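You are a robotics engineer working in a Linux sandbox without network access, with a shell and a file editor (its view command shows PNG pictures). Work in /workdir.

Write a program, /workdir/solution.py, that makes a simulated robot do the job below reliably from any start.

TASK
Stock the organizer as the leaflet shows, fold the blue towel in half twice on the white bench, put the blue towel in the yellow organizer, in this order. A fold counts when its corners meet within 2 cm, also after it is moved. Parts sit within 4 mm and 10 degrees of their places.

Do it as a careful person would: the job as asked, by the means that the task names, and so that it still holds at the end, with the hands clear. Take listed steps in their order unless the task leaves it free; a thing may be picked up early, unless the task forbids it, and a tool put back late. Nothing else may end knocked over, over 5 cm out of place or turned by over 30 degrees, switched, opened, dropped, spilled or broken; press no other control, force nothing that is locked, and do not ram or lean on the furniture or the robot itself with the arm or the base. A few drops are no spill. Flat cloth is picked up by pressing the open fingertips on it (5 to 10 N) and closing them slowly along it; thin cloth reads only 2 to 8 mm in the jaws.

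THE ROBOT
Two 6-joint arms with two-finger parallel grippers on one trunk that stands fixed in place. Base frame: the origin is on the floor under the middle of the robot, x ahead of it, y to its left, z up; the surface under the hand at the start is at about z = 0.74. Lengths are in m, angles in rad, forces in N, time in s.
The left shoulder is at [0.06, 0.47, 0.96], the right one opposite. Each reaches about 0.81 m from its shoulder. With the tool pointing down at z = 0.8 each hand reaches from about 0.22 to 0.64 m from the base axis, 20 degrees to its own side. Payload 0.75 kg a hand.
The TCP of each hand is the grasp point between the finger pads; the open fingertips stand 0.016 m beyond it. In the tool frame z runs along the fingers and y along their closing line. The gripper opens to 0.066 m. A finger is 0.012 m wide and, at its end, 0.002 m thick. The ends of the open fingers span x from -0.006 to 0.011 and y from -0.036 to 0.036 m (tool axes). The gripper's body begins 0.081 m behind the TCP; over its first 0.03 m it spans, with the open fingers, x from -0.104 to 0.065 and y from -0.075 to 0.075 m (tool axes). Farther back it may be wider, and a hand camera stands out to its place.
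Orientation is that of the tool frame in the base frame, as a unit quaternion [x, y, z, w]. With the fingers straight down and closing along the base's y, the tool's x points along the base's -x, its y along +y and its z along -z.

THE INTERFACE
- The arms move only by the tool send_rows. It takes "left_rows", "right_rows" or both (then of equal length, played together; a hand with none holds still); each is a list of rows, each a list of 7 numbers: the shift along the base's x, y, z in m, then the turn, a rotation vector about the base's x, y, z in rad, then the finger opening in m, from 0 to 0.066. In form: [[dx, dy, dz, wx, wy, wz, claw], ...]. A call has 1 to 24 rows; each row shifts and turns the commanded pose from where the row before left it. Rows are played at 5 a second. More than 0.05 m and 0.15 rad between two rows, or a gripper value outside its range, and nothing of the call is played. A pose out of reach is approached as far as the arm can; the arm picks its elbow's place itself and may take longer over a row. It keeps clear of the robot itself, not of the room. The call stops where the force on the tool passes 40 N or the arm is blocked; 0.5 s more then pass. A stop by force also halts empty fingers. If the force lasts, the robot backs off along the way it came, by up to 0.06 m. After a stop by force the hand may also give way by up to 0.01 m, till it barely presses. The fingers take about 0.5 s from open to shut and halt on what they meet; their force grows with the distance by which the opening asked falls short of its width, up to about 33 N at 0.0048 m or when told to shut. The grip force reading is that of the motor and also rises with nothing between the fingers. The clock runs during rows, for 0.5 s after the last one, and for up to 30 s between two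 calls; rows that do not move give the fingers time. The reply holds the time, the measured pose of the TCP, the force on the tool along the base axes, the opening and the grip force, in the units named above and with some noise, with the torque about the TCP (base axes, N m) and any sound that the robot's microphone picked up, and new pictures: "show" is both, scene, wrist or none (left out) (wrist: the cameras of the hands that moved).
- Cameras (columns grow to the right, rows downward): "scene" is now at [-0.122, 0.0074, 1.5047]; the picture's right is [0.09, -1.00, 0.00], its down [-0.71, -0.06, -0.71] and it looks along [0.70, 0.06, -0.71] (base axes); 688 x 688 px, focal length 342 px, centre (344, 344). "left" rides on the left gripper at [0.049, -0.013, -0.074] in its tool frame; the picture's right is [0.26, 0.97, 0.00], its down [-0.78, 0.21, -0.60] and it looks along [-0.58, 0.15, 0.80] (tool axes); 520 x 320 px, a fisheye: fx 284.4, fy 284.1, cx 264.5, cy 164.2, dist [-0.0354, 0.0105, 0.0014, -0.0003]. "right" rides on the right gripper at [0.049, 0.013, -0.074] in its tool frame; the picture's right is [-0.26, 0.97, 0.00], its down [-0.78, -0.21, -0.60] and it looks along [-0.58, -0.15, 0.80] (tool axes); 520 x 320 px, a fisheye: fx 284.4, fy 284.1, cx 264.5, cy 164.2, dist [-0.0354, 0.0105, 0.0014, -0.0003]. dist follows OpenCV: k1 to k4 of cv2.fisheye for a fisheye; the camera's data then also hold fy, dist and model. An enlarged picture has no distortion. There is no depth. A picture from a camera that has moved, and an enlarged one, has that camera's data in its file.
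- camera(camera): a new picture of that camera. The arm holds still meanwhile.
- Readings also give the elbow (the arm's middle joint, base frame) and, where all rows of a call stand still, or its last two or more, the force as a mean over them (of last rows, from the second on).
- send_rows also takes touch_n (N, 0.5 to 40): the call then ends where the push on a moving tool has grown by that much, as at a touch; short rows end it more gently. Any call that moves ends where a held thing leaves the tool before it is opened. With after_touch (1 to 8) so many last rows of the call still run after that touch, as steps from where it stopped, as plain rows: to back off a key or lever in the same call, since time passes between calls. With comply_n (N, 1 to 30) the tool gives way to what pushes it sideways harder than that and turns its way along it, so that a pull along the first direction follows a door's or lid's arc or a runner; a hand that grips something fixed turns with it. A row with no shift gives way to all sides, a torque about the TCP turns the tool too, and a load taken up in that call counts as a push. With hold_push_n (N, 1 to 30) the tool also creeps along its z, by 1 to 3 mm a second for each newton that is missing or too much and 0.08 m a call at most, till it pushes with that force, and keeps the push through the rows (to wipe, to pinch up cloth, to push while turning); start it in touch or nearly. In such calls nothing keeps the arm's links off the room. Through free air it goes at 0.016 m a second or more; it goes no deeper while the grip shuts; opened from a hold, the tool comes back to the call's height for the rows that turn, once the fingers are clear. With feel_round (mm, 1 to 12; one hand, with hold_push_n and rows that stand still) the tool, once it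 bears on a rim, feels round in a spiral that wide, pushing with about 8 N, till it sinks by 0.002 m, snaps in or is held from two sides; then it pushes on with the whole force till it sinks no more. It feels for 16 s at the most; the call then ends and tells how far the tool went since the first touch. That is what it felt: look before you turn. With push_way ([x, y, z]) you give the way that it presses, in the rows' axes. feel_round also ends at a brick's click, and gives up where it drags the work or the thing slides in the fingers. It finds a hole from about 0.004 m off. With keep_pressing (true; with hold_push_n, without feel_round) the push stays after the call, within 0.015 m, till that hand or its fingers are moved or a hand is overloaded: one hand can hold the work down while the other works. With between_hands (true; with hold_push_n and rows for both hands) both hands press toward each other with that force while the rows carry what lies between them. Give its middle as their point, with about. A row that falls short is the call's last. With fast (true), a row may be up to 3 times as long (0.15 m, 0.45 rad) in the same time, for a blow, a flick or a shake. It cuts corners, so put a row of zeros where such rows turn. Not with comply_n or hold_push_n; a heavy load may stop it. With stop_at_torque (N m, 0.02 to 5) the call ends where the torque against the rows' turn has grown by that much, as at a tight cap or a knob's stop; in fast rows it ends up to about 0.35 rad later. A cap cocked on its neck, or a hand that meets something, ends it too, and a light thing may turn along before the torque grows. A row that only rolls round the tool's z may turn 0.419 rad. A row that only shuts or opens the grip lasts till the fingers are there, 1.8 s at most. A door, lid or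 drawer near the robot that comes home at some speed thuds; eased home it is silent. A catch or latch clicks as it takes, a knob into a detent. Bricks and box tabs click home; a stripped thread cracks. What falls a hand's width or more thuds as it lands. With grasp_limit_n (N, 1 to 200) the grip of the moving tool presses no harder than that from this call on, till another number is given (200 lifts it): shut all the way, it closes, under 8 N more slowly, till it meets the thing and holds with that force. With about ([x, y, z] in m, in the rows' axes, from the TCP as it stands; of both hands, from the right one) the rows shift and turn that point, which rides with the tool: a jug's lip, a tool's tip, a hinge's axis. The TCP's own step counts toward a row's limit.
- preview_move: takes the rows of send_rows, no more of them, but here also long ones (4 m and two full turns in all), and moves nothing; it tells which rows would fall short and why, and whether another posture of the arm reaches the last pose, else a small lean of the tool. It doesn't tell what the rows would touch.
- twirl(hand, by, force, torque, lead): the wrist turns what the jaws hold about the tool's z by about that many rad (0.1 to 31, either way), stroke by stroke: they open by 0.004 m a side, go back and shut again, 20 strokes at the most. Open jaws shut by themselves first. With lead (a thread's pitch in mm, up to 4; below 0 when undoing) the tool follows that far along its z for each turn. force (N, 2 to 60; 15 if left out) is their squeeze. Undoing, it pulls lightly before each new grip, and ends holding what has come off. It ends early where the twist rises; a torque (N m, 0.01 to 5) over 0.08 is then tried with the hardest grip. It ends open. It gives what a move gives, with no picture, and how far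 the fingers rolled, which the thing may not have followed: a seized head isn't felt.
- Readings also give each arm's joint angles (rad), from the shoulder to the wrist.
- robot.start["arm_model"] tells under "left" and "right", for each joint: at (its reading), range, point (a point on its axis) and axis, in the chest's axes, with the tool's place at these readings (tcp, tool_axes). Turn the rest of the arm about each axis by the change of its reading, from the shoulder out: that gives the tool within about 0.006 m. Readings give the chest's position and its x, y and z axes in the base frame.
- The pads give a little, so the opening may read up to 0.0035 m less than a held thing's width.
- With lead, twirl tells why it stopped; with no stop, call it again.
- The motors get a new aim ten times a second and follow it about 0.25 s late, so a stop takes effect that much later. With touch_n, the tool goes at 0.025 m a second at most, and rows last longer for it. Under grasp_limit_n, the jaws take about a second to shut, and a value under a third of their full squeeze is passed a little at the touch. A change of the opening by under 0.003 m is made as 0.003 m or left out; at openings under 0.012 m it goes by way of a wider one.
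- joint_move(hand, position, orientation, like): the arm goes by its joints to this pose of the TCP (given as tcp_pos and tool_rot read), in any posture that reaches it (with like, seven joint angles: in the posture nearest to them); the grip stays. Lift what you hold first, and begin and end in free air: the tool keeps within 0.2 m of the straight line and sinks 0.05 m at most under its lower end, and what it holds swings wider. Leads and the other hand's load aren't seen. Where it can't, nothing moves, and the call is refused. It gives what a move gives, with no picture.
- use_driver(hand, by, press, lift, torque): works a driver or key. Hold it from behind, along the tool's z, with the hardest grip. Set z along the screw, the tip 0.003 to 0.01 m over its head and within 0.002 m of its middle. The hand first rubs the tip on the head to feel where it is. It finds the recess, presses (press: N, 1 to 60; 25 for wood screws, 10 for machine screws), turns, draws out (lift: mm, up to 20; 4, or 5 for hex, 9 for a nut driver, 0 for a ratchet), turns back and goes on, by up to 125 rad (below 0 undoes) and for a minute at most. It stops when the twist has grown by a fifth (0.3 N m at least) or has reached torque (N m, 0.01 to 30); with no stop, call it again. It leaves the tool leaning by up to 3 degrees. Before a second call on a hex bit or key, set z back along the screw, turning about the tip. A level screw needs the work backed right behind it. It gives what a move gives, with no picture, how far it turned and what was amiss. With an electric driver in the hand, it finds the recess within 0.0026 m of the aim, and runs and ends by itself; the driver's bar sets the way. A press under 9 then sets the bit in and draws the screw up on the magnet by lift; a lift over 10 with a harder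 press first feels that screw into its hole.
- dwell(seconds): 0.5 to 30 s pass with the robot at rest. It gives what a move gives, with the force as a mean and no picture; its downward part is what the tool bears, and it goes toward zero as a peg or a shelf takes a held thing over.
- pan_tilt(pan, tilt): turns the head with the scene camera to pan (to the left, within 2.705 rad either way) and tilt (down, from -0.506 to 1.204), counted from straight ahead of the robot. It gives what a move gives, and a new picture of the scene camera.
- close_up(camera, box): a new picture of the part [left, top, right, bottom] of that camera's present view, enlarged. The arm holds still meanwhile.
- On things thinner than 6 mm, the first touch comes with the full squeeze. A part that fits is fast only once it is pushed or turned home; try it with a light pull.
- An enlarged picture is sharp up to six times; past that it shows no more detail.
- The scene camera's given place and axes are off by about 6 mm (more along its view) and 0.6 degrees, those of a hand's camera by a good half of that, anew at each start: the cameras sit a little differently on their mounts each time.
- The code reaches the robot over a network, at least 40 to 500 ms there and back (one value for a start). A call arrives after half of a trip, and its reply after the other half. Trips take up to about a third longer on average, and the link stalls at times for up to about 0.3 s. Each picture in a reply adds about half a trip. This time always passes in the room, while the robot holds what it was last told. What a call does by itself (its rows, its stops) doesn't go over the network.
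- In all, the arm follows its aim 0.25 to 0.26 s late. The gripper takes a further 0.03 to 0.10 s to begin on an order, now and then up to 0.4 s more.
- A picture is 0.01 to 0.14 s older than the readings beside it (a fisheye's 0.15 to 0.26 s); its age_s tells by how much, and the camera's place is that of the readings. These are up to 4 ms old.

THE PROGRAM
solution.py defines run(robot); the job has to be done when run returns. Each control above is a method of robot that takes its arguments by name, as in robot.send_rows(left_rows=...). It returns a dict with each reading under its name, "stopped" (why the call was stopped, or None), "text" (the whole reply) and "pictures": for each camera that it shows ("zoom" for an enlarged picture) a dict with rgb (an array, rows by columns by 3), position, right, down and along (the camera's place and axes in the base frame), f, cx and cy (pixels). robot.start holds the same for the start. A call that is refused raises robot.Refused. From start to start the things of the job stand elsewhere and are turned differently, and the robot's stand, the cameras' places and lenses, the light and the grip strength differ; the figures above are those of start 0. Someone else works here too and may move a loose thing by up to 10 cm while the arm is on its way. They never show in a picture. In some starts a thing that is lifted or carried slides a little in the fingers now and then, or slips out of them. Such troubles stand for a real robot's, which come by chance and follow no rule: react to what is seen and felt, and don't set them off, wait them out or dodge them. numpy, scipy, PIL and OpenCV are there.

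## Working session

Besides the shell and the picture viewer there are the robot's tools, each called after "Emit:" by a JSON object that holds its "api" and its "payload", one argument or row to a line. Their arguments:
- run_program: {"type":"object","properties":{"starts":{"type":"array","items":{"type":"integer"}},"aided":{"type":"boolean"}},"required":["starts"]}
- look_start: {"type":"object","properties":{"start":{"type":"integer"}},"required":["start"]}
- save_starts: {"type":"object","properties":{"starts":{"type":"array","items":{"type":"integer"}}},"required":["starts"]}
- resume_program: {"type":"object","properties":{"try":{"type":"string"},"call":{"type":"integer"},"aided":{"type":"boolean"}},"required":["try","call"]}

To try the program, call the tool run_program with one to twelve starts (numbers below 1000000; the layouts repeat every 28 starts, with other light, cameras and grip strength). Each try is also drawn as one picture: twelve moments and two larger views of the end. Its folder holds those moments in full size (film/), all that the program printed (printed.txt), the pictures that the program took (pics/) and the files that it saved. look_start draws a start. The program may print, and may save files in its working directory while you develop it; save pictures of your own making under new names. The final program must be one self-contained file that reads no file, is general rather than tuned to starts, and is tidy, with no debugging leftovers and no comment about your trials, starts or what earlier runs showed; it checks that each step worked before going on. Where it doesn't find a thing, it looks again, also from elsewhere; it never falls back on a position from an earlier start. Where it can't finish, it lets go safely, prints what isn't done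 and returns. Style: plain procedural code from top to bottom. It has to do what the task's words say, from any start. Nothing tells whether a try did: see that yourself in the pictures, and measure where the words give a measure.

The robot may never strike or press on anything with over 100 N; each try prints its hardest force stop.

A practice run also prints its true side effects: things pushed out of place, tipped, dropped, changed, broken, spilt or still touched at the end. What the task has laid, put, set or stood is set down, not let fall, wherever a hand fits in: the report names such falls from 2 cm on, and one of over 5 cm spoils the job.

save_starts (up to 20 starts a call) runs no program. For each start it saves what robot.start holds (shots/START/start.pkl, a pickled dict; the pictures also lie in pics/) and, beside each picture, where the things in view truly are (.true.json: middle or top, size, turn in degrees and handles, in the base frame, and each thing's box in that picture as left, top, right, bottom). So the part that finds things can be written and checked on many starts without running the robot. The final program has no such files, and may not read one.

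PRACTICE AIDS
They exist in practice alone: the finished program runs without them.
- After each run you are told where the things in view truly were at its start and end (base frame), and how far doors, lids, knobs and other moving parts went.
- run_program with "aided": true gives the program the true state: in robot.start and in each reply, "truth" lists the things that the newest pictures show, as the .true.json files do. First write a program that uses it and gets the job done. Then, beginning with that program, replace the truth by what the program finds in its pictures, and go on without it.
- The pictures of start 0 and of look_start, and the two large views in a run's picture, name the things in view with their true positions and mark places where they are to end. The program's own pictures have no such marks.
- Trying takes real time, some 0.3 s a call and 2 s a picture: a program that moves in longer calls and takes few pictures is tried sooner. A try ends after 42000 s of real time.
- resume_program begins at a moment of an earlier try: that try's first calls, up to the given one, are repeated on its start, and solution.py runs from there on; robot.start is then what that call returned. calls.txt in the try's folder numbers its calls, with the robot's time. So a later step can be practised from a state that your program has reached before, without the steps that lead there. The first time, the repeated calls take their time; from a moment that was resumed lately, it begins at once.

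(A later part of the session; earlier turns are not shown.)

Emit:
{"api": "run_program", "payload": {
  "starts": [0,1,2,3,4,6,7,8,9,13,21,23],
  "aided": true
}}

```text
start 0: the program ran to its end; ended at 570 s after 296 calls; force stops 0; side effects: shop towel is still touched; picture: runs/108_start0/film.png
truly, at the start (base frame, m): yellow organizer middle [0.462, 0.026, 0.755], turned -81.0 degrees; brass pipe nipple middle [0.318, -0.196, 0.759], turned -177.0 degrees; brass pipe nipple middle [0.632, -0.241, 0.765], turned 127.0 degrees; brass pipe nipple middle [0.553, -0.187, 0.772], turned 106.0 degrees; brass pipe nipple middle [0.576, -0.286, 0.778], turned -31.0 degrees; brass pipe nipple middle [0.661, -0.173, 0.784], turned -54.0 degrees; brass pipe nipple middle [0.438, -0.279, 0.791], turned -87.0 degrees; black pipe nipple middle [0.552, -0.35, 0.759], turned -84.0 degrees; black pipe nipple middle [0.343, -0.355, 0.765], turned -179.0 degrees; black pipe nipple middle [0.451, -0.177, 0.772], turned -65.0 degrees; black pipe nipple middle [0.296, -0.277, 0.778], turned 66.0 degrees; black pipe nipple middle [0.35, -0.257, 0.784], turned 119.0 degrees; black pipe nipple middle [0.504, -0.215, 0.791], turned 176.0 degrees; blue towel middle [0.475, 0.37, 0.755], its own corners [[0.439, 0.372, 0.741], [0.402, 0.289, 0.764], [0.508, 0.244, 0.741], [0.585, 0.468, 0.741]], 36% lying open; white bench top [0.595, 0.215, 0.74], turned -90.0 degrees; yellow organizer top [0.516, 0.034, 0.744], turned -81.0 degrees
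truly, at the end (base frame, m): yellow organizer middle [0.502, -0.239, 0.755], turned -84.0 degrees; brass pipe nipple middle [0.318, -0.196, 0.759], turned -177.0 degrees; brass pipe nipple middle [0.649, -0.361, 0.765], turned 144.0 degrees; brass pipe nipple middle [0.597, -0.367, 0.778], turned -5.0 degrees; brass pipe nipple middle [0.683, -0.266, 0.784], turned -15.0 degrees; brass pipe nipple middle [0.448, -0.384, 0.791], turned -94.0 degrees; black pipe nipple middle [0.553, -0.375, 0.759], turned -90.0 degrees; black pipe nipple middle [0.337, -0.365, 0.765], turned 166.0 degrees; black pipe nipple middle [0.478, -0.383, 0.772], turned -64.0 degrees; black pipe nipple middle [0.296, -0.277, 0.778], turned 66.0 degrees; black pipe nipple middle [0.369, -0.396, 0.784], turned 132.0 degrees; black pipe nipple middle [0.527, -0.378, 0.791], turned 174.0 degrees; blue towel middle [0.402, 0.27, 0.753], its own corners [[0.404, 0.252, 0.755], [0.394, 0.433, 0.763], [0.287, 0.214, 0.752], [0.523, 0.121, 0.752]], 39% lying open; white bench top [0.595, 0.215, 0.74], turned -90.0 degrees; hose cap middle [0.31, -0.68, 0.748], turned -90.0 degrees; hose cap middle [0.4, -0.675, 0.748], turned -90.0 degrees

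start 1: the program ran to its end; ended at 574 s after 291 calls; force stops 1, the hardest at 40 N; side effects: shop towel is still touched; picture: runs/108_start1/film.png
truly, at the start (base frame, m): yellow organizer middle [0.446, -0.05, 0.755], turned -85.0 degrees; brass pipe nipple middle [0.336, -0.472, 0.759], turned 51.0 degrees; brass pipe nipple middle [0.516, -0.472, 0.765], turned -138.0 degrees; brass pipe nipple middle [0.331, -0.346, 0.772], turned -148.0 degrees; brass pipe nipple middle [0.554, -0.382, 0.778], turned -109.0 degrees; brass pipe nipple middle [0.467, -0.331, 0.784], turned -79.0 degrees; brass pipe nipple middle [0.523, -0.337, 0.791], turned -104.0 degrees; black pipe nipple middle [0.323, -0.417, 0.759], turned 140.0 degrees; black pipe nipple middle [0.461, -0.405, 0.765], turned -107.0 degrees; black pipe nipple middle [0.614, -0.409, 0.772], turned -130.0 degrees; black pipe nipple middle [0.602, -0.286, 0.778], turned -171.0 degrees; black pipe nipple middle [0.404, -0.255, 0.784], turned 164.0 degrees; black pipe nipple middle [0.399, -0.379, 0.791], turned -154.0 degrees; blue towel middle [0.504, 0.28, 0.757], its own corners [[0.467, 0.289, 0.741], [0.41, 0.219, 0.771], [0.48, 0.223, 0.769], [0.613, 0.371, 0.741]], 29% lying open; white bench top [0.595, 0.115, 0.74], turned -90.0 degrees; yellow organizer top [0.501, -0.045, 0.744], turned -85.0 degrees
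truly, at the end (base frame, m): yellow organizer middle [0.465, -0.237, 0.755], turned -85.0 degrees; brass pipe nipple middle [0.336, -0.472, 0.759], turned 51.0 degrees; brass pipe nipple middle [0.516, -0.472, 0.765], turned -138.0 degrees; brass pipe nipple middle [0.335, -0.387, 0.772], turned -145.0 degrees; brass pipe nipple middle [0.554, -0.382, 0.778], turned -109.0 degrees; brass pipe nipple middle [0.472, -0.376, 0.784], turned -77.0 degrees; brass pipe nipple middle [0.526, -0.371, 0.791], turned -102.0 degrees; black pipe nipple middle [0.323, -0.417, 0.759], turned 140.0 degrees; black pipe nipple middle [0.461, -0.405, 0.765], turned -107.0 degrees; black pipe nipple middle [0.614, -0.409, 0.772], turned -130.0 degrees; black pipe nipple middle [0.611, -0.366, 0.778], turned -167.0 degrees; black pipe nipple middle [0.422, -0.382, 0.784], turned 172.0 degrees; black pipe nipple middle [0.396, -0.385, 0.791], turned -159.0 degrees; blue towel middle [0.423, 0.255, 0.755], its own corners [[0.395, 0.468, 0.755], [0.431, 0.188, 0.766], [0.397, 0.125, 0.748], [0.44, 0.236, 0.741]], 30% lying open; white bench top [0.595, 0.115, 0.74], turned -90.0 degrees; hose cap middle [0.31, -0.78, 0.748], turned -90.0 degrees

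start 2: the program ran to its end; ended at 573 s after 292 calls; force stops 0; side effects: none; picture: runs/108_start2/film.png
truly, at the start (base frame, m): yellow organizer middle [0.496, -0.048, 0.755], turned -92.0 degrees; brass pipe nipple middle [0.428, -0.571, 0.759], turned -101.0 degrees; brass pipe nipple middle [0.574, -0.489, 0.765], turned -70.0 degrees; brass pipe nipple middle [0.501, -0.33, 0.772], turned 42.0 degrees; brass pipe nipple middle [0.412, -0.303, 0.778], turned -93.0 degrees; brass pipe nipple middle [0.498, -0.497, 0.784], turned -75.0 degrees; brass pipe nipple middle [0.469, -0.414, 0.791], turned -71.0 degrees; black pipe nipple middle [0.575, -0.31, 0.759], turned -9.0 degrees; black pipe nipple middle [0.295, -0.163, 0.765], turned -162.0 degrees; black pipe nipple middle [0.402, -0.382, 0.772], turned 151.0 degrees; black pipe nipple middle [0.494, -0.55, 0.778], turned 115.0 degrees; black pipe nipple middle [0.408, -0.444, 0.784], turned 148.0 degrees; black pipe nipple middle [0.682, -0.489, 0.791], turned -122.0 degrees; blue towel middle [0.528, 0.185, 0.757], its own corners [[0.49, 0.174, 0.741], [0.49, 0.097, 0.776], [0.531, 0.08, 0.779], [0.66, 0.287, 0.741]], 37% lying open; white bench top [0.595, 0.015, 0.74], turned -90.0 degrees; yellow organizer top [0.551, -0.05, 0.744], turned -92.0 degrees
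truly, at the end (base frame, m): yellow organizer middle [0.498, -0.223, 0.755], turned -87.0 degrees; brass pipe nipple middle [0.574, -0.489, 0.765], turned -70.0 degrees; brass pipe nipple middle [0.503, -0.361, 0.772], turned 40.0 degrees; brass pipe nipple middle [0.415, -0.366, 0.778], turned -97.0 degrees; brass pipe nipple middle [0.498, -0.497, 0.784], turned -75.0 degrees; brass pipe nipple middle [0.469, -0.414, 0.791], turned -71.0 degrees; black pipe nipple middle [0.401, -0.384, 0.772], turned 150.0 degrees; black pipe nipple middle [0.494, -0.55, 0.778], turned 115.0 degrees; blue towel middle [0.487, 0.116, 0.748], its own corners [[0.671, 0.129, 0.744], [0.443, -0.04, 0.741], [0.395, 0.032, 0.742], [0.591, 0.1, 0.741]], 52% lying open; white bench top [0.595, 0.015, 0.74], turned -90.0 degrees; leaflet middle [0.797, -0.116, 0.873], turned -91.0 degrees

start 3: the program ran to its end; ended at 570 s after 298 calls; force stops 1, the hardest at 40 N; side effects: shop towel is still touched; picture: runs/108_start3/film.png
truly, at the start (base frame, m): yellow organizer middle [0.454, 0.026, 0.755], turned -97.0 degrees; brass pipe nipple middle [0.612, -0.342, 0.759], turned -51.0 degrees; brass pipe nipple middle [0.526, -0.206, 0.765], turned -89.0 degrees; brass pipe nipple middle [0.437, -0.463, 0.772], turned 41.0 degrees; brass pipe nipple middle [0.469, -0.266, 0.778], turned -14.0 degrees; brass pipe nipple middle [0.562, -0.349, 0.784], turned -77.0 degrees; brass pipe nipple middle [0.322, -0.283, 0.791], turned -83.0 degrees; black pipe nipple middle [0.282, -0.424, 0.759], turned -104.0 degrees; black pipe nipple middle [0.622, -0.466, 0.765], turned -30.0 degrees; black pipe nipple middle [0.497, -0.489, 0.772], turned 43.0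 degrees; black pipe nipple middle [0.578, -0.289, 0.778], turned 92.0 degrees; black pipe nipple middle [0.479, -0.374, 0.784], turned -3.0 degrees; black pipe nipple middle [0.708, -0.415, 0.791], turned 74.0 degrees; blue towel middle [0.442, 0.368, 0.759], its own corners [[0.412, 0.346, 0.741], [0.407, 0.279, 0.771], [0.415, 0.29, 0.766], [0.477, 0.482, 0.741]], 27% lying open; white bench top [0.595, 0.115, 0.74], turned -90.0 degrees; yellow organizer top [0.508, 0.019, 0.744], turned -97.0 degrees
truly, at the end (base frame, m): yellow organizer middle [0.443, -0.178, 0.755], turned -91.0 degrees; brass pipe nipple middle [0.612, -0.342, 0.759], turned -51.0 degrees; brass pipe nipple middle [0.526, -0.317, 0.765], turned -103.0 degrees; brass pipe nipple middle [0.437, -0.463, 0.772], turned 41.0 degrees; brass pipe nipple middle [0.469, -0.317, 0.778], turned -16.0 degrees; brass pipe nipple middle [0.562, -0.349, 0.784], turned -77.0 degrees; brass pipe nipple middle [0.323, -0.315, 0.791], turned -80.0 degrees; black pipe nipple middle [0.282, -0.424, 0.759], turned -104.0 degrees; black pipe nipple middle [0.622, -0.466, 0.765], turned -30.0 degrees; black pipe nipple middle [0.497, -0.489, 0.772], turned 43.0 degrees; black pipe nipple middle [0.579, -0.321, 0.778], turned 90.0 degrees; black pipe nipple middle [0.479, -0.374, 0.784], turned -3.0 degrees; black pipe nipple middle [0.708, -0.415, 0.791], turned 74.0 degrees; blue towel middle [0.474, 0.543, 0.743], its own corners [[0.675, 0.419, 0.749], [0.47, 0.623, 0.751], [0.278, 0.605, 0.753], [0.519, 0.706, 0.76]], 64% lying open; hose cap middle [0.31, -0.78, 0.748], turned -90.0 degrees; hose cap middle [0.4, -0.775, 0.748], turned -90.0 degrees

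start 4: the program ran to its end; ended at 570 s after 271 calls; force stops 0; side effects: shop towel is still touched; picture: runs/108_start4/film.png
truly, at the start (base frame, m): yellow organizer middle [0.461, -0.116, 0.755], turned -77.0 degrees; brass pipe nipple middle [0.355, -0.426, 0.759], turned -150.0 degrees; brass pipe nipple middle [0.473, -0.485, 0.765], turned -69.0 degrees; brass pipe nipple middle [0.483, -0.543, 0.772], turned 27.0 degrees; brass pipe nipple middle [0.467, -0.326, 0.778], turned -135.0 degrees; brass pipe nipple middle [0.417, -0.4, 0.784], turned -84.0 degrees; brass pipe nipple middle [0.46, -0.404, 0.791], turned -114.0 degrees; black pipe nipple middle [0.606, -0.369, 0.759], turned -52.0 degrees; black pipe nipple middle [0.307, -0.377, 0.765], turned 61.0 degrees; black pipe nipple middle [0.297, -0.431, 0.772], turned -125.0 degrees; black pipe nipple middle [0.533, -0.572, 0.778], turned -158.0 degrees; black pipe nipple middle [0.301, -0.547, 0.784], turned -127.0 degrees; black pipe nipple middle [0.285, -0.485, 0.791], turned -60.0 degrees; blue towel middle [0.546, 0.248, 0.757], its own corners [[0.511, 0.255, 0.741], [0.455, 0.204, 0.759], [0.48, 0.204, 0.758], [0.665, 0.303, 0.741]], 30% lying open; white bench top [0.595, 0.015, 0.74], turned -90.0 degrees; yellow organizer top [0.515, -0.103, 0.744], turned -77.0 degrees
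truly, at the end (base frame, m): yellow organizer middle [0.474, -0.206, 0.755], turned -87.0 degrees; blue towel middle [0.287, 0.319, 0.911], its own corners [[0.333, 0.339, 0.752], [0.282, 0.379, 0.93], [0.335, 0.345, 0.932], [0.265, 0.336, 0.759]], 11% lying open; white bench top [0.595, 0.015, 0.74], turned -90.0 degrees

start 6: the program ran to its end; ended at 576 s after 264 calls; force stops 0; side effects: none; picture: runs/108_start6/film.png
truly, at the start (base frame, m): yellow organizer middle [0.545, 0.011, 0.755], turned 4.0 degrees; brass pipe nipple middle [0.48, -0.306, 0.759], turned -107.0 degrees; brass pipe nipple middle [0.571, -0.476, 0.765], turned 33.0 degrees; brass pipe nipple middle [0.42, -0.244, 0.772], turned 158.0 degrees; brass pipe nipple middle [0.664, -0.391, 0.778], turned -115.0 degrees; brass pipe nipple middle [0.544, -0.302, 0.784], turned -59.0 degrees; brass pipe nipple middle [0.573, -0.247, 0.791], turned -77.0 degrees; black pipe nipple middle [0.694, -0.209, 0.759], turned 169.0 degrees; black pipe nipple middle [0.39, -0.454, 0.765], turned 31.0 degrees; black pipe nipple middle [0.612, -0.393, 0.772], turned -93.0 degrees; black pipe nipple middle [0.657, -0.459, 0.778], turned -100.0 degrees; black pipe nipple middle [0.497, -0.37, 0.784], turned 50.0 degrees; black pipe nipple middle [0.487, -0.462, 0.791], turned -159.0 degrees; blue towel middle [0.6, 0.361, 0.758], its own corners [[0.577, 0.347, 0.741], [0.552, 0.28, 0.76], [0.653, 0.236, 0.741], [0.686, 0.464, 0.741]], 31% lying open; white bench top [0.695, 0.115, 0.74], turned -90.0 degrees; yellow organizer top [0.541, 0.066, 0.744], turned 4.0 degrees
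truly, at the end (base frame, m): yellow organizer middle [0.567, -0.212, 0.755], turned 11.0 degrees; brass pipe nipple middle [0.487, -0.406, 0.759], turned -135.0 degrees; brass pipe nipple middle [0.42, -0.244, 0.772], turned 158.0 degrees; brass pipe nipple middle [0.664, -0.391, 0.778], turned -115.0 degrees; brass pipe nipple middle [0.559, -0.393, 0.784], turned -63.0 degrees; brass pipe nipple middle [0.596, -0.386, 0.791], turned -73.0 degrees; black pipe nipple middle [0.724, -0.364, 0.759], turned 171.0 degrees; black pipe nipple middle [0.39, -0.454, 0.765], turned 31.0 degrees; black pipe nipple middle [0.511, -0.404, 0.784], turned 65.0 degrees; blue towel middle [0.519, 0.09, 0.742], its own corners [[0.692, 0.154, 0.741], [0.676, 0.172, 0.742], [0.346, 0.15, 0.741], [0.372, 0.148, 0.752]], 51% lying open; white bench top [0.695, 0.115, 0.74], turned -90.0 degrees; yellow organizer top [0.557, -0.158, 0.744], turned 11.0 degrees; leaflet middle [0.871, -0.233, 0.873], turned -104.0 degrees

start 7: the program ran to its end; ended at 570 s after 273 calls; force stops 0; side effects: none; picture: runs/108_start7/film.png
truly, at the start (base frame, m): yellow organizer middle [0.514, 0.013, 0.755], turned -59.0 degrees; brass pipe nipple middle [0.39, -0.431, 0.759], turned -79.0 degrees; brass pipe nipple middle [0.627, -0.418, 0.765], turned -92.0 degrees; brass pipe nipple middle [0.658, -0.353, 0.772], turned 11.0 degrees; brass pipe nipple middle [0.317, -0.402, 0.778], turned -113.0 degrees; brass pipe nipple middle [0.546, -0.348, 0.784], turned -71.0 degrees; brass pipe nipple middle [0.603, -0.295, 0.791], turned -93.0 degrees; black pipe nipple middle [0.33, -0.281, 0.759], turned -46.0 degrees; black pipe nipple middle [0.455, -0.307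, 0.765], turned 80.0 degrees; black pipe nipple middle [0.506, -0.253, 0.772], turned -53.0 degrees; black pipe nipple middle [0.413, -0.247, 0.778], turned 46.0 degrees; black pipe nipple middle [0.685, -0.255, 0.784], turned 71.0 degrees; black pipe nipple middle [0.376, -0.366, 0.791], turned -1.0 degrees; blue towel middle [0.542, 0.415, 0.759], its own corners [[0.508, 0.411, 0.741], [0.472, 0.345, 0.779], [0.486, 0.354, 0.769], [0.66, 0.499, 0.741]], 28% lying open; white bench top [0.645, 0.165, 0.74], turned -90.0 degrees; yellow organizer top [0.561, 0.041, 0.744], turned -59.0 degrees
truly, at the end (base frame, m): yellow organizer middle [0.576, -0.186, 0.755], turned -81.0 degrees; brass pipe nipple middle [0.39, -0.431, 0.759], turned -79.0 degrees; brass pipe nipple middle [0.627, -0.418, 0.765], turned -92.0 degrees; brass pipe nipple middle [0.658, -0.353, 0.772], turned 11.0 degrees; brass pipe nipple middle [0.317, -0.402, 0.778], turned -113.0 degrees; brass pipe nipple middle [0.546, -0.348, 0.784], turned -71.0 degrees; brass pipe nipple middle [0.607, -0.321, 0.791], turned -92.0 degrees; black pipe nipple middle [0.33, -0.281, 0.759], turned -46.0 degrees; black pipe nipple middle [0.462, -0.348, 0.765], turned 81.0 degrees; black pipe nipple middle [0.521, -0.338, 0.772], turned -45.0 degrees; black pipe nipple middle [0.695, -0.309, 0.784], turned 66.0 degrees; blue towel middle [0.464, 0.166, 0.741], its own corners [[0.315, -0.001, 0.741], [0.601, 0.001, 0.749], [0.615, 0.329, 0.752], [0.321, 0.335, 0.741]], 99% lying open; white bench top [0.645, 0.165, 0.74], turned -90.0 degrees; hose cap middle [0.36, -0.73, 0.748], turned -90.0 degrees; hose cap middle [0.45, -0.725, 0.748], turned -90.0 degrees; hose cap middle [0.325, -0.8, 0.748],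 turned -90.0 degrees

start 8: the program ran to its end; ended at 572 s after 281 calls; force stops 2, the hardest at 40 N; side effects: none; picture: runs/108_start8/film.png
truly, at the start (base frame, m): yellow organizer middle [0.463, 0.069, 0.755], turned -90.0 degrees; brass pipe nipple middle [0.351, -0.344, 0.759], turned -5.0 degrees; brass pipe nipple middle [0.392, -0.268, 0.765], turned 15.0 degrees; brass pipe nipple middle [0.575, -0.324, 0.772], turned -14.0 degrees; brass pipe nipple middle [0.585, -0.185, 0.778], turned -59.0 degrees; brass pipe nipple middle [0.66, -0.266, 0.784], turned -92.0 degrees; brass pipe nipple middle [0.402, -0.135, 0.791], turned -70.0 degrees; black pipe nipple middle [0.542, -0.383, 0.759], turned -26.0 degrees; black pipe nipple middle [0.44, -0.207, 0.765], turned 59.0 degrees; black pipe nipple middle [0.319, -0.215, 0.772], turned -148.0 degrees; black pipe nipple middle [0.31, -0.29, 0.778], turned -125.0 degrees; black pipe nipple middle [0.387, -0.215, 0.784], turned 111.0 degrees; black pipe nipple middle [0.578, -0.233, 0.791], turned -139.0 degrees; blue towel middle [0.55, 0.379, 0.755], its own corners [[0.518, 0.353, 0.741], [0.513, 0.286, 0.771], [0.61, 0.261, 0.741], [0.599, 0.508, 0.741]], 34% lying open; white bench top [0.595, 0.215, 0.74], turned -90.0 degrees; yellow organizer top [0.518, 0.069, 0.744], turned -90.0 degrees
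truly, at the end (base frame, m): blue towel middle [0.463, 0.215, 0.743], its own corners [[0.404, 0.414, 0.741], [0.557, 0.323, 0.76], [0.57, 0.035, 0.743], [0.285, 0.101, 0.75]], 81% lying open; white bench top [0.595, 0.215, 0.74], turned -90.0 degrees

start 9: the program ran to its end; ended at 571 s after 266 calls; force stops 0; side effects: none; picture: runs/108_start9/film.png
truly, at the start (base frame, m): yellow organizer middle [0.57, 0.001, 0.755], turned -18.0 degrees; brass pipe nipple middle [0.788, -0.383, 0.759], turned -65.0 degrees; brass pipe nipple middle [0.569, -0.362, 0.765], turned 12.0 degrees; brass pipe nipple middle [0.57, -0.409, 0.772], turned -169.0 degrees; brass pipe nipple middle [0.44, -0.252, 0.778], turned 138.0 degrees; brass pipe nipple middle [0.658, -0.392, 0.784], turned -126.0 degrees; brass pipe nipple middle [0.497, -0.302, 0.791], turned -124.0 degrees; black pipe nipple middle [0.505, -0.496, 0.759], turned -163.0 degrees; black pipe nipple middle [0.493, -0.236, 0.765], turned 21.0 degrees; black pipe nipple middle [0.426, -0.348, 0.772], turned -81.0 degrees; black pipe nipple middle [0.725, -0.25, 0.778], turned 43.0 degrees; black pipe nipple middle [0.658, -0.45, 0.784], turned 101.0 degrees; black pipe nipple middle [0.617, -0.306, 0.791], turned -48.0 degrees; blue towel middle [0.629, 0.343, 0.758], its own corners [[0.595, 0.339, 0.741], [0.569, 0.258, 0.757], [0.699, 0.232, 0.741], [0.683, 0.446, 0.741]], 30% lying open; white bench top [0.695, 0.115, 0.74], turned -90.0 degrees; yellow organizer top [0.588, 0.053, 0.744], turned -18.0 degrees
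truly, at the end (base frame, m): yellow organizer middle [0.524, -0.271, 0.755], turned 8.0 degrees; brass pipe nipple middle [0.788, -0.383, 0.759], turned -65.0 degrees; brass pipe nipple middle [0.584, -0.44, 0.765], turned -4.0 degrees; brass pipe nipple middle [0.568, -0.454, 0.772], turned 172.0 degrees; brass pipe nipple middle [0.453, -0.458, 0.778], turned 120.0 degrees; brass pipe nipple middle [0.665, -0.43, 0.784], turned -135.0 degrees; brass pipe nipple middle [0.515, -0.45, 0.791], turned -124.0 degrees; black pipe nipple middle [0.505, -0.496, 0.759], turned -163.0 degrees; black pipe nipple middle [0.489, -0.456, 0.765], turned -29.0 degrees; black pipe nipple middle [0.429, -0.463, 0.772], turned -117.0 degrees; black pipe nipple middle [0.725, -0.25, 0.778], turned 43.0 degrees; black pipe nipple middle [0.657, -0.452, 0.784], turned 101.0 degrees; black pipe nipple middle [0.632, -0.437, 0.791], turned -65.0 degrees; blue towel middle [0.464, 0.033, 0.744], its own corners [[0.572, -0.098, 0.741], [0.369, -0.07, 0.741], [0.349, 0.214, 0.741], [0.4, -0.072, 0.743]], 52% lying open; white bench top [0.695, 0.115, 0.74], turned -90.0 degrees; yellow organizer top [0.516, -0.217, 0.744], turned 8.0 degrees

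start 13: the program ran to its end; ended at 577 s after 276 calls; force stops 0; side effects: shop towel is still touched; picture: runs/108_start13/film.png
truly, at the start (base frame, m): yellow organizer middle [0.549, 0.05, 0.755], turned -84.0 degrees; brass pipe nipple middle [0.365, -0.392, 0.759], turned 3.0 degrees; brass pipe nipple middle [0.513, -0.13, 0.765], turned 133.0 degrees; brass pipe nipple middle [0.49, -0.4, 0.772], turned 91.0 degrees; brass pipe nipple middle [0.671, -0.443, 0.778], turned -31.0 degrees; brass pipe nipple middle [0.747, -0.384, 0.784], turned -51.0 degrees; brass pipe nipple middle [0.493, -0.27, 0.791], turned -124.0 degrees; black pipe nipple middle [0.406, -0.346, 0.759], turned -92.0 degrees; black pipe nipple middle [0.545, -0.246, 0.765], turned -73.0 degrees; black pipe nipple middle [0.44, -0.393, 0.772], turned 69.0 degrees; black pipe nipple middle [0.525, -0.454, 0.778], turned -175.0 degrees; black pipe nipple middle [0.716, -0.496, 0.784], turned 145.0 degrees; black pipe nipple middle [0.569, -0.393, 0.791], turned 28.0 degrees; blue towel middle [0.618, 0.348, 0.758], its own corners [[0.585, 0.332, 0.741], [0.546, 0.269, 0.761], [0.642, 0.233, 0.741], [0.716, 0.42, 0.741]], 31% lying open; white bench top [0.695, 0.115, 0.74], turned -90.0 degrees; yellow organizer top [0.604, 0.056, 0.744], turned -84.0 degrees
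truly, at the end (base frame, m): yellow organizer middle [0.593, -0.257, 0.755], turned -71.0 degrees; brass pipe nipple middle [0.365, -0.392, 0.759], turned 3.0 degrees; brass pipe nipple middle [0.558, -0.416, 0.765], turned 82.0 degrees; brass pipe nipple middle [0.503, -0.435, 0.772], turned 82.0 degrees; brass pipe nipple middle [0.671, -0.443, 0.778], turned -31.0 degrees; brass pipe nipple middle [0.747, -0.384, 0.784], turned -51.0 degrees; brass pipe nipple middle [0.533, -0.425, 0.791], turned -139.0 degrees; black pipe nipple middle [0.406, -0.346, 0.759], turned -92.0 degrees; black pipe nipple middle [0.592, -0.407, 0.765], turned -86.0 degrees; black pipe nipple middle [0.44, -0.393, 0.772], turned 69.0 degrees; black pipe nipple middle [0.525, -0.454, 0.778], turned -175.0 degrees; black pipe nipple middle [0.716, -0.496, 0.784], turned 145.0 degrees; black pipe nipple middle [0.578, -0.428, 0.791], turned 39.0 degrees; blue towel middle [0.514, 0.003, 0.749], its own corners [[0.464, 0.111, 0.752], [0.434, 0.016, 0.758], [0.401, -0.067, 0.741], [0.471, 0.114, 0.754]], 33% lying open; white bench top [0.695, 0.115, 0.74], turned -90.0 degrees; yellow organizer top [0.645, -0.239, 0.744], turned -71.0 degrees

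start 21: the program ran to its end; ended at 568 s after 304 calls; force stops 2, the hardest at 40 N; side effects: nip brass on the floor; shop towel is still touched; picture: runs/108_start21/film.png
truly, at the start (base frame, m): yellow organizer middle [0.551, 0.069, 0.755], turned -87.0 degrees; brass pipe nipple middle [0.459, -0.17, 0.759], turned 138.0 degrees; brass pipe nipple middle [0.537, -0.349, 0.765], turned 120.0 degrees; brass pipe nipple middle [0.504, -0.218, 0.772], turned 123.0 degrees; brass pipe nipple middle [0.396, -0.277, 0.778], turned 5.0 degrees; brass pipe nipple middle [0.624, -0.3, 0.784], turned -90.0 degrees; brass pipe nipple middle [0.6, -0.208, 0.791], turned -80.0 degrees; black pipe nipple middle [0.713, -0.266, 0.759], turned 172.0 degrees; black pipe nipple middle [0.656, -0.213, 0.765], turned -73.0 degrees; black pipe nipple middle [0.634, -0.15, 0.772], turned 49.0 degrees; black pipe nipple middle [0.603, -0.356, 0.778], turned -128.0 degrees; black pipe nipple middle [0.496, -0.281, 0.784], turned -35.0 degrees; black pipe nipple middle [0.436, -0.335, 0.791], turned 64.0 degrees; blue towel middle [0.541, 0.403, 0.767], its own corners [[0.524, 0.402, 0.741], [0.476, 0.335, 0.762], [0.484, 0.338, 0.763], [0.579, 0.498, 0.741]], 19% lying open; white bench top [0.695, 0.215, 0.74], turned -90.0 degrees; yellow organizer top [0.606, 0.073, 0.744], turned -87.0 degrees
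truly, at the end (base frame, m): yellow organizer middle [0.588, -0.267, 0.755], turned -62.0 degrees; blue towel middle [0.533, 0.204, 0.745], its own corners [[0.404, 0.321, 0.741], [0.38, 0.131, 0.762], [0.644, 0.016, 0.741], [0.568, 0.236, 0.742]], 72% lying open; white bench top [0.695, 0.215, 0.74], turned -90.0 degrees

start 23: the program ran to its end; ended at 572 s after 308 calls; force stops 0; side effects: shop towel is still touched; picture: runs/108_start23/film.png
truly, at the start (base frame, m): yellow organizer middle [0.513, -0.088, 0.755], turned -9.0 degrees; brass pipe nipple middle [0.446, -0.528, 0.759], turned -12.0 degrees; brass pipe nipple middle [0.487, -0.492, 0.765], turned 7.0 degrees; brass pipe nipple middle [0.614, -0.506, 0.772], turned 166.0 degrees; brass pipe nipple middle [0.395, -0.448, 0.778], turned -91.0 degrees; brass pipe nipple middle [0.507, -0.45, 0.784], turned -54.0 degrees; brass pipe nipple middle [0.435, -0.374, 0.791], turned -74.0 degrees; black pipe nipple middle [0.63, -0.369, 0.759], turned -26.0 degrees; black pipe nipple middle [0.539, -0.572, 0.765], turned 89.0 degrees; black pipe nipple middle [0.557, -0.481, 0.772], turned -109.0 degrees; black pipe nipple middle [0.474, -0.584, 0.778], turned 1.0 degrees; black pipe nipple middle [0.297, -0.368, 0.784], turned -14.0 degrees; black pipe nipple middle [0.375, -0.304, 0.791], turned -94.0 degrees; blue towel middle [0.504, 0.175, 0.758], its own corners [[0.471, 0.185, 0.741], [0.41, 0.114, 0.774], [0.471, 0.126, 0.769], [0.606, 0.26, 0.741]], 29% lying open; white bench top [0.595, 0.015, 0.74], turned -90.0 degrees; yellow organizer top [0.522, -0.033, 0.744], turned -9.0 degrees
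truly, at the end (base frame, m): yellow organizer middle [0.493, -0.267, 0.755], turned 7.0 degrees; brass pipe nipple middle [0.487, -0.492, 0.765], turned 7.0 degrees; brass pipe nipple middle [0.614, -0.506, 0.772], turned 166.0 degrees; brass pipe nipple middle [0.399, -0.457, 0.778], turned -79.0 degrees; brass pipe nipple middle [0.507, -0.45, 0.784], turned -54.0 degrees; brass pipe nipple middle [0.442, -0.449, 0.791], turned -72.0 degrees; black pipe nipple middle [0.651, -0.404, 0.759], turned 7.0 degrees; black pipe nipple middle [0.539, -0.572, 0.765], turned 89.0 degrees; black pipe nipple middle [0.557, -0.481, 0.772], turned -109.0 degrees; black pipe nipple middle [0.297, -0.368, 0.784], turned -14.0 degrees; black pipe nipple middle [0.375, -0.454, 0.791], turned -124.0 degrees; blue towel middle [0.43, 0.091, 0.742], its own corners [[0.608, 0.138, 0.741], [0.597, 0.137, 0.752], [0.278, 0.177, 0.749], [0.277, 0.174, 0.746]], 50% lying open; white bench top [0.595, 0.015, 0.74], turned -90.0 degrees; yellow organizer top [0.487, -0.212, 0.744], turned 7.0 degrees; leaflet middle [0.803, -0.138, 0.873], turned -92.0 degrees
```

```bash
cd /workdir; for s in 0 1 2 3 4 6 7 8 9 13 21 23; do echo "== $s"; grep -E "FOLD|PUT|IN |GIVEUP|low [0-9]|shut|Error" runs/108_start$s/log.txt | grep -v first | cut -c1-135; done
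```

```text
== 0
142     shut 5.8 ([3, -1, -2], 0.0025, 15) ([4, 2, -1], 0.0027, 14)
164 FOLD1 1-2[-5,4,1] 0-3[-3,2,2] True
205     shut 5.8 ([2, -1, -1], 0.0045, 15)
209     low 249 top 244 near[6,6,1] far[1,0,2] 0.004
220     shut 2.5 ([3, 3, -1], 0.005, 24)
222   gathered low 255 top 252 near[3,4,1] far[0,-1,2]
243 FOLD2 MAX 13 1-0[0,9,4] 2-0[-4,6,2] 3-0[-9,0,1] 1-2[4,3,2] 1-3[9,9,3] 2-3[5,6,1] True
298 PUT 1-0[2,10,4] 2-0[-1,9,2] 3-0[-5,11,1] 1-2[3,1,2] 1-3[7,-1,3] 2-3[4,-2,1] (array([ 0.5471, -0.2431]), 0.17043636739253998, 0.1541
298 IN True MAX 12
568 GIVEUP time limit
== 1
158     shut 5.7 ([-3, 1, -2], 0.0065, 18) ([1, 3, -3], 0.0034, 16)
180 FOLD1 1-2[-3,8,1] 0-3[2,7,2] True
223     shut 5.7 ([0, 1, 0], 0.0046, 20)
226     low 275 top 247 near[18,8,1] far[-10,6,1] 0.0034
238     shut 5.8 ([1, 5, -1], 0.0072, 23)
239   gathered low 281 top 251 near[17,9,1] far[-13,7,1]
260 FOLD2 MAX 156 1-0[-27,-14,0] False
416     shut 5.8 ([-2, 0, -1], 0.0053, 18) ([0, 2, -3], 0.003, 16)
437 FOLD1 0-1[-3,-1,2] 3-2[-4,-4,1] True
476     shut 5.8 ([1, -2, 0], 0.0046, 19)
479     low 290 top 285 near[-1,2,2] far[-6,2,1] 0.0038
491     shut 5.7 ([1, 5, -1], 0.0046, 22)
492   gathered low 297 top 291 near[-1,-1,1] far[-7,2,1]
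513 FOLD2 MAX 21 0-1[0,9,1] 0-2[1,21,2] 1-2[1,12,1] 3-2[12,7,0] 0-3[-11,14,2] 1-3[-11,5,1] False
572 GIVEUP time limit
== 2
217     shut 5.7 ([-2, 0, -2], 0.0066, 19) ([3, 4, -1], 0.0034, 13)
237 FOLD1 1-2[-11,-9,7] 0-3[-3,-5,1] True
276     shut 2.5 ([-2, 0, -1], 0.0031, 20)
279     low 265 top 233 near[7,12,0] far[-25,8,7] 0.0029
284   undone low 280 top 257 near[3,10,0] far[-20,8,10]
296     shut 5.7 ([0, 1, -2], 0.0083, 17)
299     low 253 top 230 near[-5,5,1] far[-28,6,6] 0.0029
304   undone low 279 top 262 near[-5,5,1] far[-22,5,8]
335     shut 5.7 ([1, 2, -1], 0.0073, 21)
339     low 242 top 216 near[-5,4,1] far[-31,5,8] 0.0036
350     shut 4.1 ([0, 5, 0], 0.0041, 21)
351   gathered low 247 top 225 near[-6,2,1] far[-29,7,6]
372 FOLD2 MAX 46 0-1[-43,-18,2] 2-1[-39,-15,0] 3-1[-41,-22,1] 0-2[-4,-3,2] 3-2[-2,-7,1] 0-3[-2,4,1] True
425 PUT 3-0[-4,-5,0] 0-1[-15,15,2] 2-1[-11,9,1] 3-1[-19,10,2] 0-2[-4,6,1] 3-2[-8,1,1] (array([ 0.5328, -0.2449]), 0.1714506894350052, 0
425 IN True MAX 21
571 GIVEUP time limit
== 3
189     shut 5.6 ([3, -1, 0], 0.005, 17) ([1, 2, -1], 0.0035, 15)
207 FOLD1 0-1[1,1,6] 3-2[-3,-8,1] True
266     shut 5.6 ([2, 0, 1], 0.0065, 20)
268     low 291 top 286 near[0,-2,7] far[-6,1,1] 0.0061
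276     shut 1.8 ([2, 5, 0], 0.0109, 20)
276   gathered low 300 top 292 near[1,-1,7] far[-7,2,2]
296 FOLD2 MAX 21 0-1[0,2,5] 2-1[3,-19,3] 3-1[11,-15,0] 0-2[-3,21,2] 0-3[-11,17,5] 2-3[-8,-4,3] False
568 GIVEUP time limit
== 4
354     shut 5.8 ([1, -1, -1], 0.0024, 16) ([2, 3, -1], 0.004, 12)
376 FOLD1 1-2[-1,9,2] 0-3[-2,4,4] True
412     shut 2.4 ([2, -2, 1], 0.003, 19)
415     low 245 top 218 near[28,4,0] far[1,1,3] 0.003
427     shut 2.6 ([2, 5, 0], 0.0021, 22)
428   gathered low 252 top 225 near[27,8,0] far[0,0,2]
450 FOLD2 MAX 36 1-0[-3,29,0] 2-0[-25,21,0] 3-0[-12,-6,0] 2-1[-22,-8,0] 3-1[-9,-35,0] 3-2[13,-27,0] False
568 GIVEUP time limit
== 6
501     shut 5.8 ([-1, 0, 0], 0.0053, 16) ([2, 1, 0], 0.0038, 13)
523 FOLD1 1-0[-17,-12,3] 3-2[6,19,11] True
573 GIVEUP time limit
== 7
218     shut 5.6 ([-2, 1, -3], 0.0055, 18) ([1, 4, -2], 0.0033, 14)
237 FOLD1 1-0[-4,-5,3] 2-3[-8,-8,3] True
567 GIVEUP time limit
== 8
183     shut 5.7 ([-4, 2, -3], 0.0026, 14) ([3, 1, -2], 0.0052, 13)
204 FOLD1 1-2[-4,0,1] 0-3[-1,0,3] True
247     shut 5.7 ([4, 2, -2], 0.0062, 21)
250     low 247 top 246 near[2,5,1] far[1,0,2] 0.0052
264     shut 5.7 ([5, 1, -2], 0.007, 23)
265   gathered low 253 top 253 near[0,3,2] far[0,-1,2]
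286 FOLD2 MAX 22 1-0[-19,-11,3] 2-0[-16,-10,2] 3-0[-13,-3,0] 1-2[-3,-1,1] 1-3[-6,-8,3] 2-3[-3,-7,2] True
353 PUT 1-0[-10,8,5] 2-0[-10,7,3] 3-0[-3,5,0] 1-2[0,1,2] 1-3[-7,3,5] 2-3[-7,2,3] (array([ 0.5318, -0.2439]), 0.1761656254529953, 0.1566
353 IN True MAX 13
570 GIVEUP time limit
== 9
161     shut 5.8 ([2, -2, -2], 0.0029, 16) ([2, 1, -1], 0.0032, 14)
182 FOLD1 0-1[0,4,1] 3-2[0,0,2] True
225     shut 5.9 ([2, -3, 0], 0.0043, 18)
228     low 287 top 281 near[6,0,3] far[0,-1,2] 0.0042
243     shut 5.8 ([1, 4, -1], 0.0078, 21)
244   gathered low 288 top 284 near[5,1,2] far[0,-2,2]
267 FOLD2 MAX 31 0-1[20,24,1] 2-1[20,24,0] 0-2[0,0,1] 0-3[-2,3,3] 1-3[-22,-21,2] 2-3[-2,3,2] True
322 PUT 1-0[-19,3,2] 2-0[10,-9,0] 1-2[-29,12,2] 0-3[-8,10,2] 1-3[-27,13,4] 2-3[2,1,2] (array([ 0.5083, -0.2051]), 0.17555399239063263, 
322 IN True MAX 31
569 GIVEUP time limit
== 13
429     shut 5.8 ([-3, 0, -2], 0.0042, 15) ([-1, 4, -1], 0.0032, 16)
451 FOLD1 0-1[2,-1,9] 3-2[-3,2,1] True
497     shut 5.8 ([1, -2, -1], 0.0067, 15)
501     low 290 top 282 near[6,3,1] far[-4,-2,10] 0.0054
514     shut 2.7 ([5, 2, 0], 0.0043, 23)
515   gathered low 292 top 282 near[5,3,1] far[-6,-4,6]
538 FOLD2 MAX 180 3-0[-6,1,2] False
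574 GIVEUP time limit
== 21
251     shut 5.6 ([-3, 1, -1], 0.0048, 18) ([4, -2, -1], 0.0046, 14)
270 FOLD1 3-0[7,0,0] 1-2[-5,2,12] True
310     shut 2.2 ([1, -1, 1], 0.0035, 20)
313     low 241 top 241 near[1,4,11] far[1,3,2] 0.0034
324     shut 2.2 ([0, 0, 0], 0.004, 22)
324   gathered low 250 top 251 near[0,3,10] far[1,2,2]
344 FOLD2 MAX 25 1-0[-20,-9,12] 2-0[-14,-9,0] 3-0[-11,-7,0] 1-2[-6,0,12] 3-2[3,2,0] 1-3[-9,-2,12] True
392 PUT 1-0[-10,6,11] 2-0[-10,4,1] 3-0[-4,0,1] 1-2[0,2,10] 3-2[6,-4,0] 1-3[-6,6,10] (array([ 0.6673, -0.2546]), 0.18475815653800964, 0.
392 IN True MAX 16
566 GIVEUP time limit
== 23
194     shut 5.6 ([-3, 2, -3], 0.0034, 18) ([0, 3, -1], 0.0025, 16)
212 FOLD1 0-1[-2,6,12] 3-2[2,-4,2] True
250     shut 2.4 ([4, 0, -1], 0.0034, 19)
253     low 280 top 262 near[17,7,14] far[-2,-3,2] 0.0034
263     shut 2.1 ([2, 2, 0], 0.005, 21)
264   gathered low 281 top 263 near[16,9,12] far[-3,-3,2]
283 FOLD2 MAX 49 0-1[36,34,4] 2-1[18,14,3] 3-1[23,12,1] 0-2[18,20,1] 0-3[13,22,3] 2-3[-5,2,2] False
540     shut 5.6 ([1, -2, -3], 0.0028, 17) ([-3, 2, 0], 0.0025, 14)
558 FOLD1 1-0[-1,-12,10] 2-3[-4,0,3] True
570 GIVEUP time limit
```

```bash
cd /workdir; for s in 0 1 3 8 9 13 21; do echo "== $s"; grep -E "side edge|middle 2|pinched|hang |landed|first" runs/108_start$s/log.txt | tail -n 7| cut -c1-135 | sed 's/\] \[\].*//' ; done; python3 dev/mm.py 108 6 255 1:seed_l:1 1:pinched_s:3 1:pinched_r:1 1:hang_s:3 1:landed_s:3 1:F2_top:0 3:seed_l 3:pinched_s:1 3:pinched_r 3:hang_s:1 3:landed_s:1 3:F2_top 9:seed_l 9:pinched_s:1 9:pinched_r 9:hang_s:1 9:landed_s:1 9:F2_top 13:seed_l 13:pinched_s:1 13:pinched_r 13:hang_s:1 13:gap_s:-1 13:landed_s:1 8:seed_l 8:pinched_s:1 8:pinched_r 8:hang_s:1 8:landed_s:1 8:F2_top
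```

```text
== 0
192    side edge left [-1] [391, 168]
192    side edge right [-1] [394, 4]
192   first low 295 top 293 near[4,6,2] far[2,2,2]
222    middle 2 [-4, -16, 2] [2, 19, 3] [0.26, 0.6] [128] [164] [0.004, 0.0037]
224    pinched [512, 177, 743, 260, 171, 742, 257, 168, 741, 512, 178, 742] [0.004, 0.0037] 1-2[3,3,1] 0-3[0,-1,1]
227    hang [384, 182, 766, 373, 182, 772, 376, 181, 761, 383, 182, 761
235    landed [302, 172, 741, 303, 181, 745, 299, 178, 743, 294, 173, 743
== 1
464    side edge left [-2] [419, 145]
464    side edge right [0] [410, 4]
464   first low 331 top 329 near[-2,1,2] far[-4,3,1]
492    middle 2 [-3, -19, 3] [2, 19, 2] [0.26, 0.72] [104] [142] [0.0038, 0.0042]
494    pinched [270, 146, 742, 271, 147, 741, 567, 130, 742, 561, 133, 743] [0.0038, 0.0042] 0-1[-1,-1,1] 3-2[-6,3,1]
496    hang [406, 155, 755, 415, 138, 752, 419, 151, 752, 427, 152, 764
505    landed [281, 142, 742, 281, 134, 741, 280, 122, 741, 292, 128, 741
== 3
251    side edge left [0] [421, 155]
251    side edge right [2] [432, 8]
251   first low 333 top 327 near[1,-2,6] far[-6,1,2]
276    middle 2 [0, -17, 4] [0, 21, 3] [0.26, 0.72] [109] [147] [0.0061, 0.0105]
278    pinched [272, 131, 748, 271, 133, 741, 569, 161, 741, 563, 163, 743] [0.0061, 0.0105] 0-1[1,-2,7] 3-2[-6,2,2]
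280    hang [396, 171, 757, 414, 164, 749, 401, 151, 745, 406, 153, 755
288    landed [295, 161, 746, 295, 159, 741, 297, 139, 744, 305, 142, 741
== 8
232    side edge left [0] [388, 169]
232    side edge right [0] [385, 5]
232   first low 294 top 293 near[1,5,2] far[0,0,2]
265    middle 2 [-3, -14, 1] [5, 17, 1] [0.26, 0.6] [133] [164] [0.0036, 0.0039]
268    pinched [511, 184, 746, 258, 168, 743, 258, 165, 741, 511, 184, 744] [0.0036, 0.0039] 1-2[0,3,2] 0-3[0,0,2]
270    hang [390, 183, 761, 365, 182, 765, 381, 179, 759, 389, 181, 755
278    landed [311, 194, 741, 293, 183, 744, 296, 184, 743, 298, 190, 741
== 9
213    side edge left [-1] [520, 102]
213    side edge right [-1] [489, -37]
213   first low 333 top 328 near[5,0,2] far[0,-2,2]
244    middle 2 [-9, -21, 3] [6, 19, 3] [0.48, 0.6] [100] [142] [0.0042, 0.0068]
246    pinched [379, 128, 742, 374, 127, 741, 659, 80, 741, 658, 79, 743] [0.0042, 0.0068] 0-1[5,1,1] 3-2[-1,-1,2]
249    hang [494, 118, 757, 497, 111, 747, 524, 119, 754, 529, 111, 751
258    landed [391, 131, 744, 371, 106, 743, 390, 131, 743, 392, 127, 741
== 13
484    side edge left [1] [516, 99]
484    side edge right [1] [476, -42]
484   first low 330 top 326 near[3,3,1] far[-2,-1,9]
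515    middle 2 [-13, -18, 2] [10, 17, 3] [0.54, 0.6] [107] [146] [0.0026, 0.004]
518    pinched [642, 67, 747, 648, 71, 741, 361, 126, 741, 366, 129, 742] [0.0026, 0.0038] 0-1[-6,-4,6] 3-2[5,3,1]
520    hang [513, 94, 750, 541, 24, 741, 431, 64, 741, 502, 87, 747
530    landed [395, 107, 741, 366, 6, 754, 341, -63, 739, 390, 108, 743
== 21
298    side edge left [-1] [495, 145]
298    side edge right [2] [490, -21]
298   first low 289 top 290 near[-1,4,14] far[0,5,2]
324    middle 2 [-4, -18, 4] [2, 17, 3] [0.26, 0.6] [130] [166] [0.0034, 0.0038]
326    pinched [615, 151, 745, 364, 144, 751, 364, 141, 741, 614, 150, 743] [0.0034, 0.0038] 1-2[0,3,10] 0-3[1,1,2]
329    hang [489, 157, 753, 465, 159, 758, 488, 144, 749, 491, 153, 749
336    landed [402, 142, 741, 388, 134, 753, 387, 131, 741, 389, 133, 741
```

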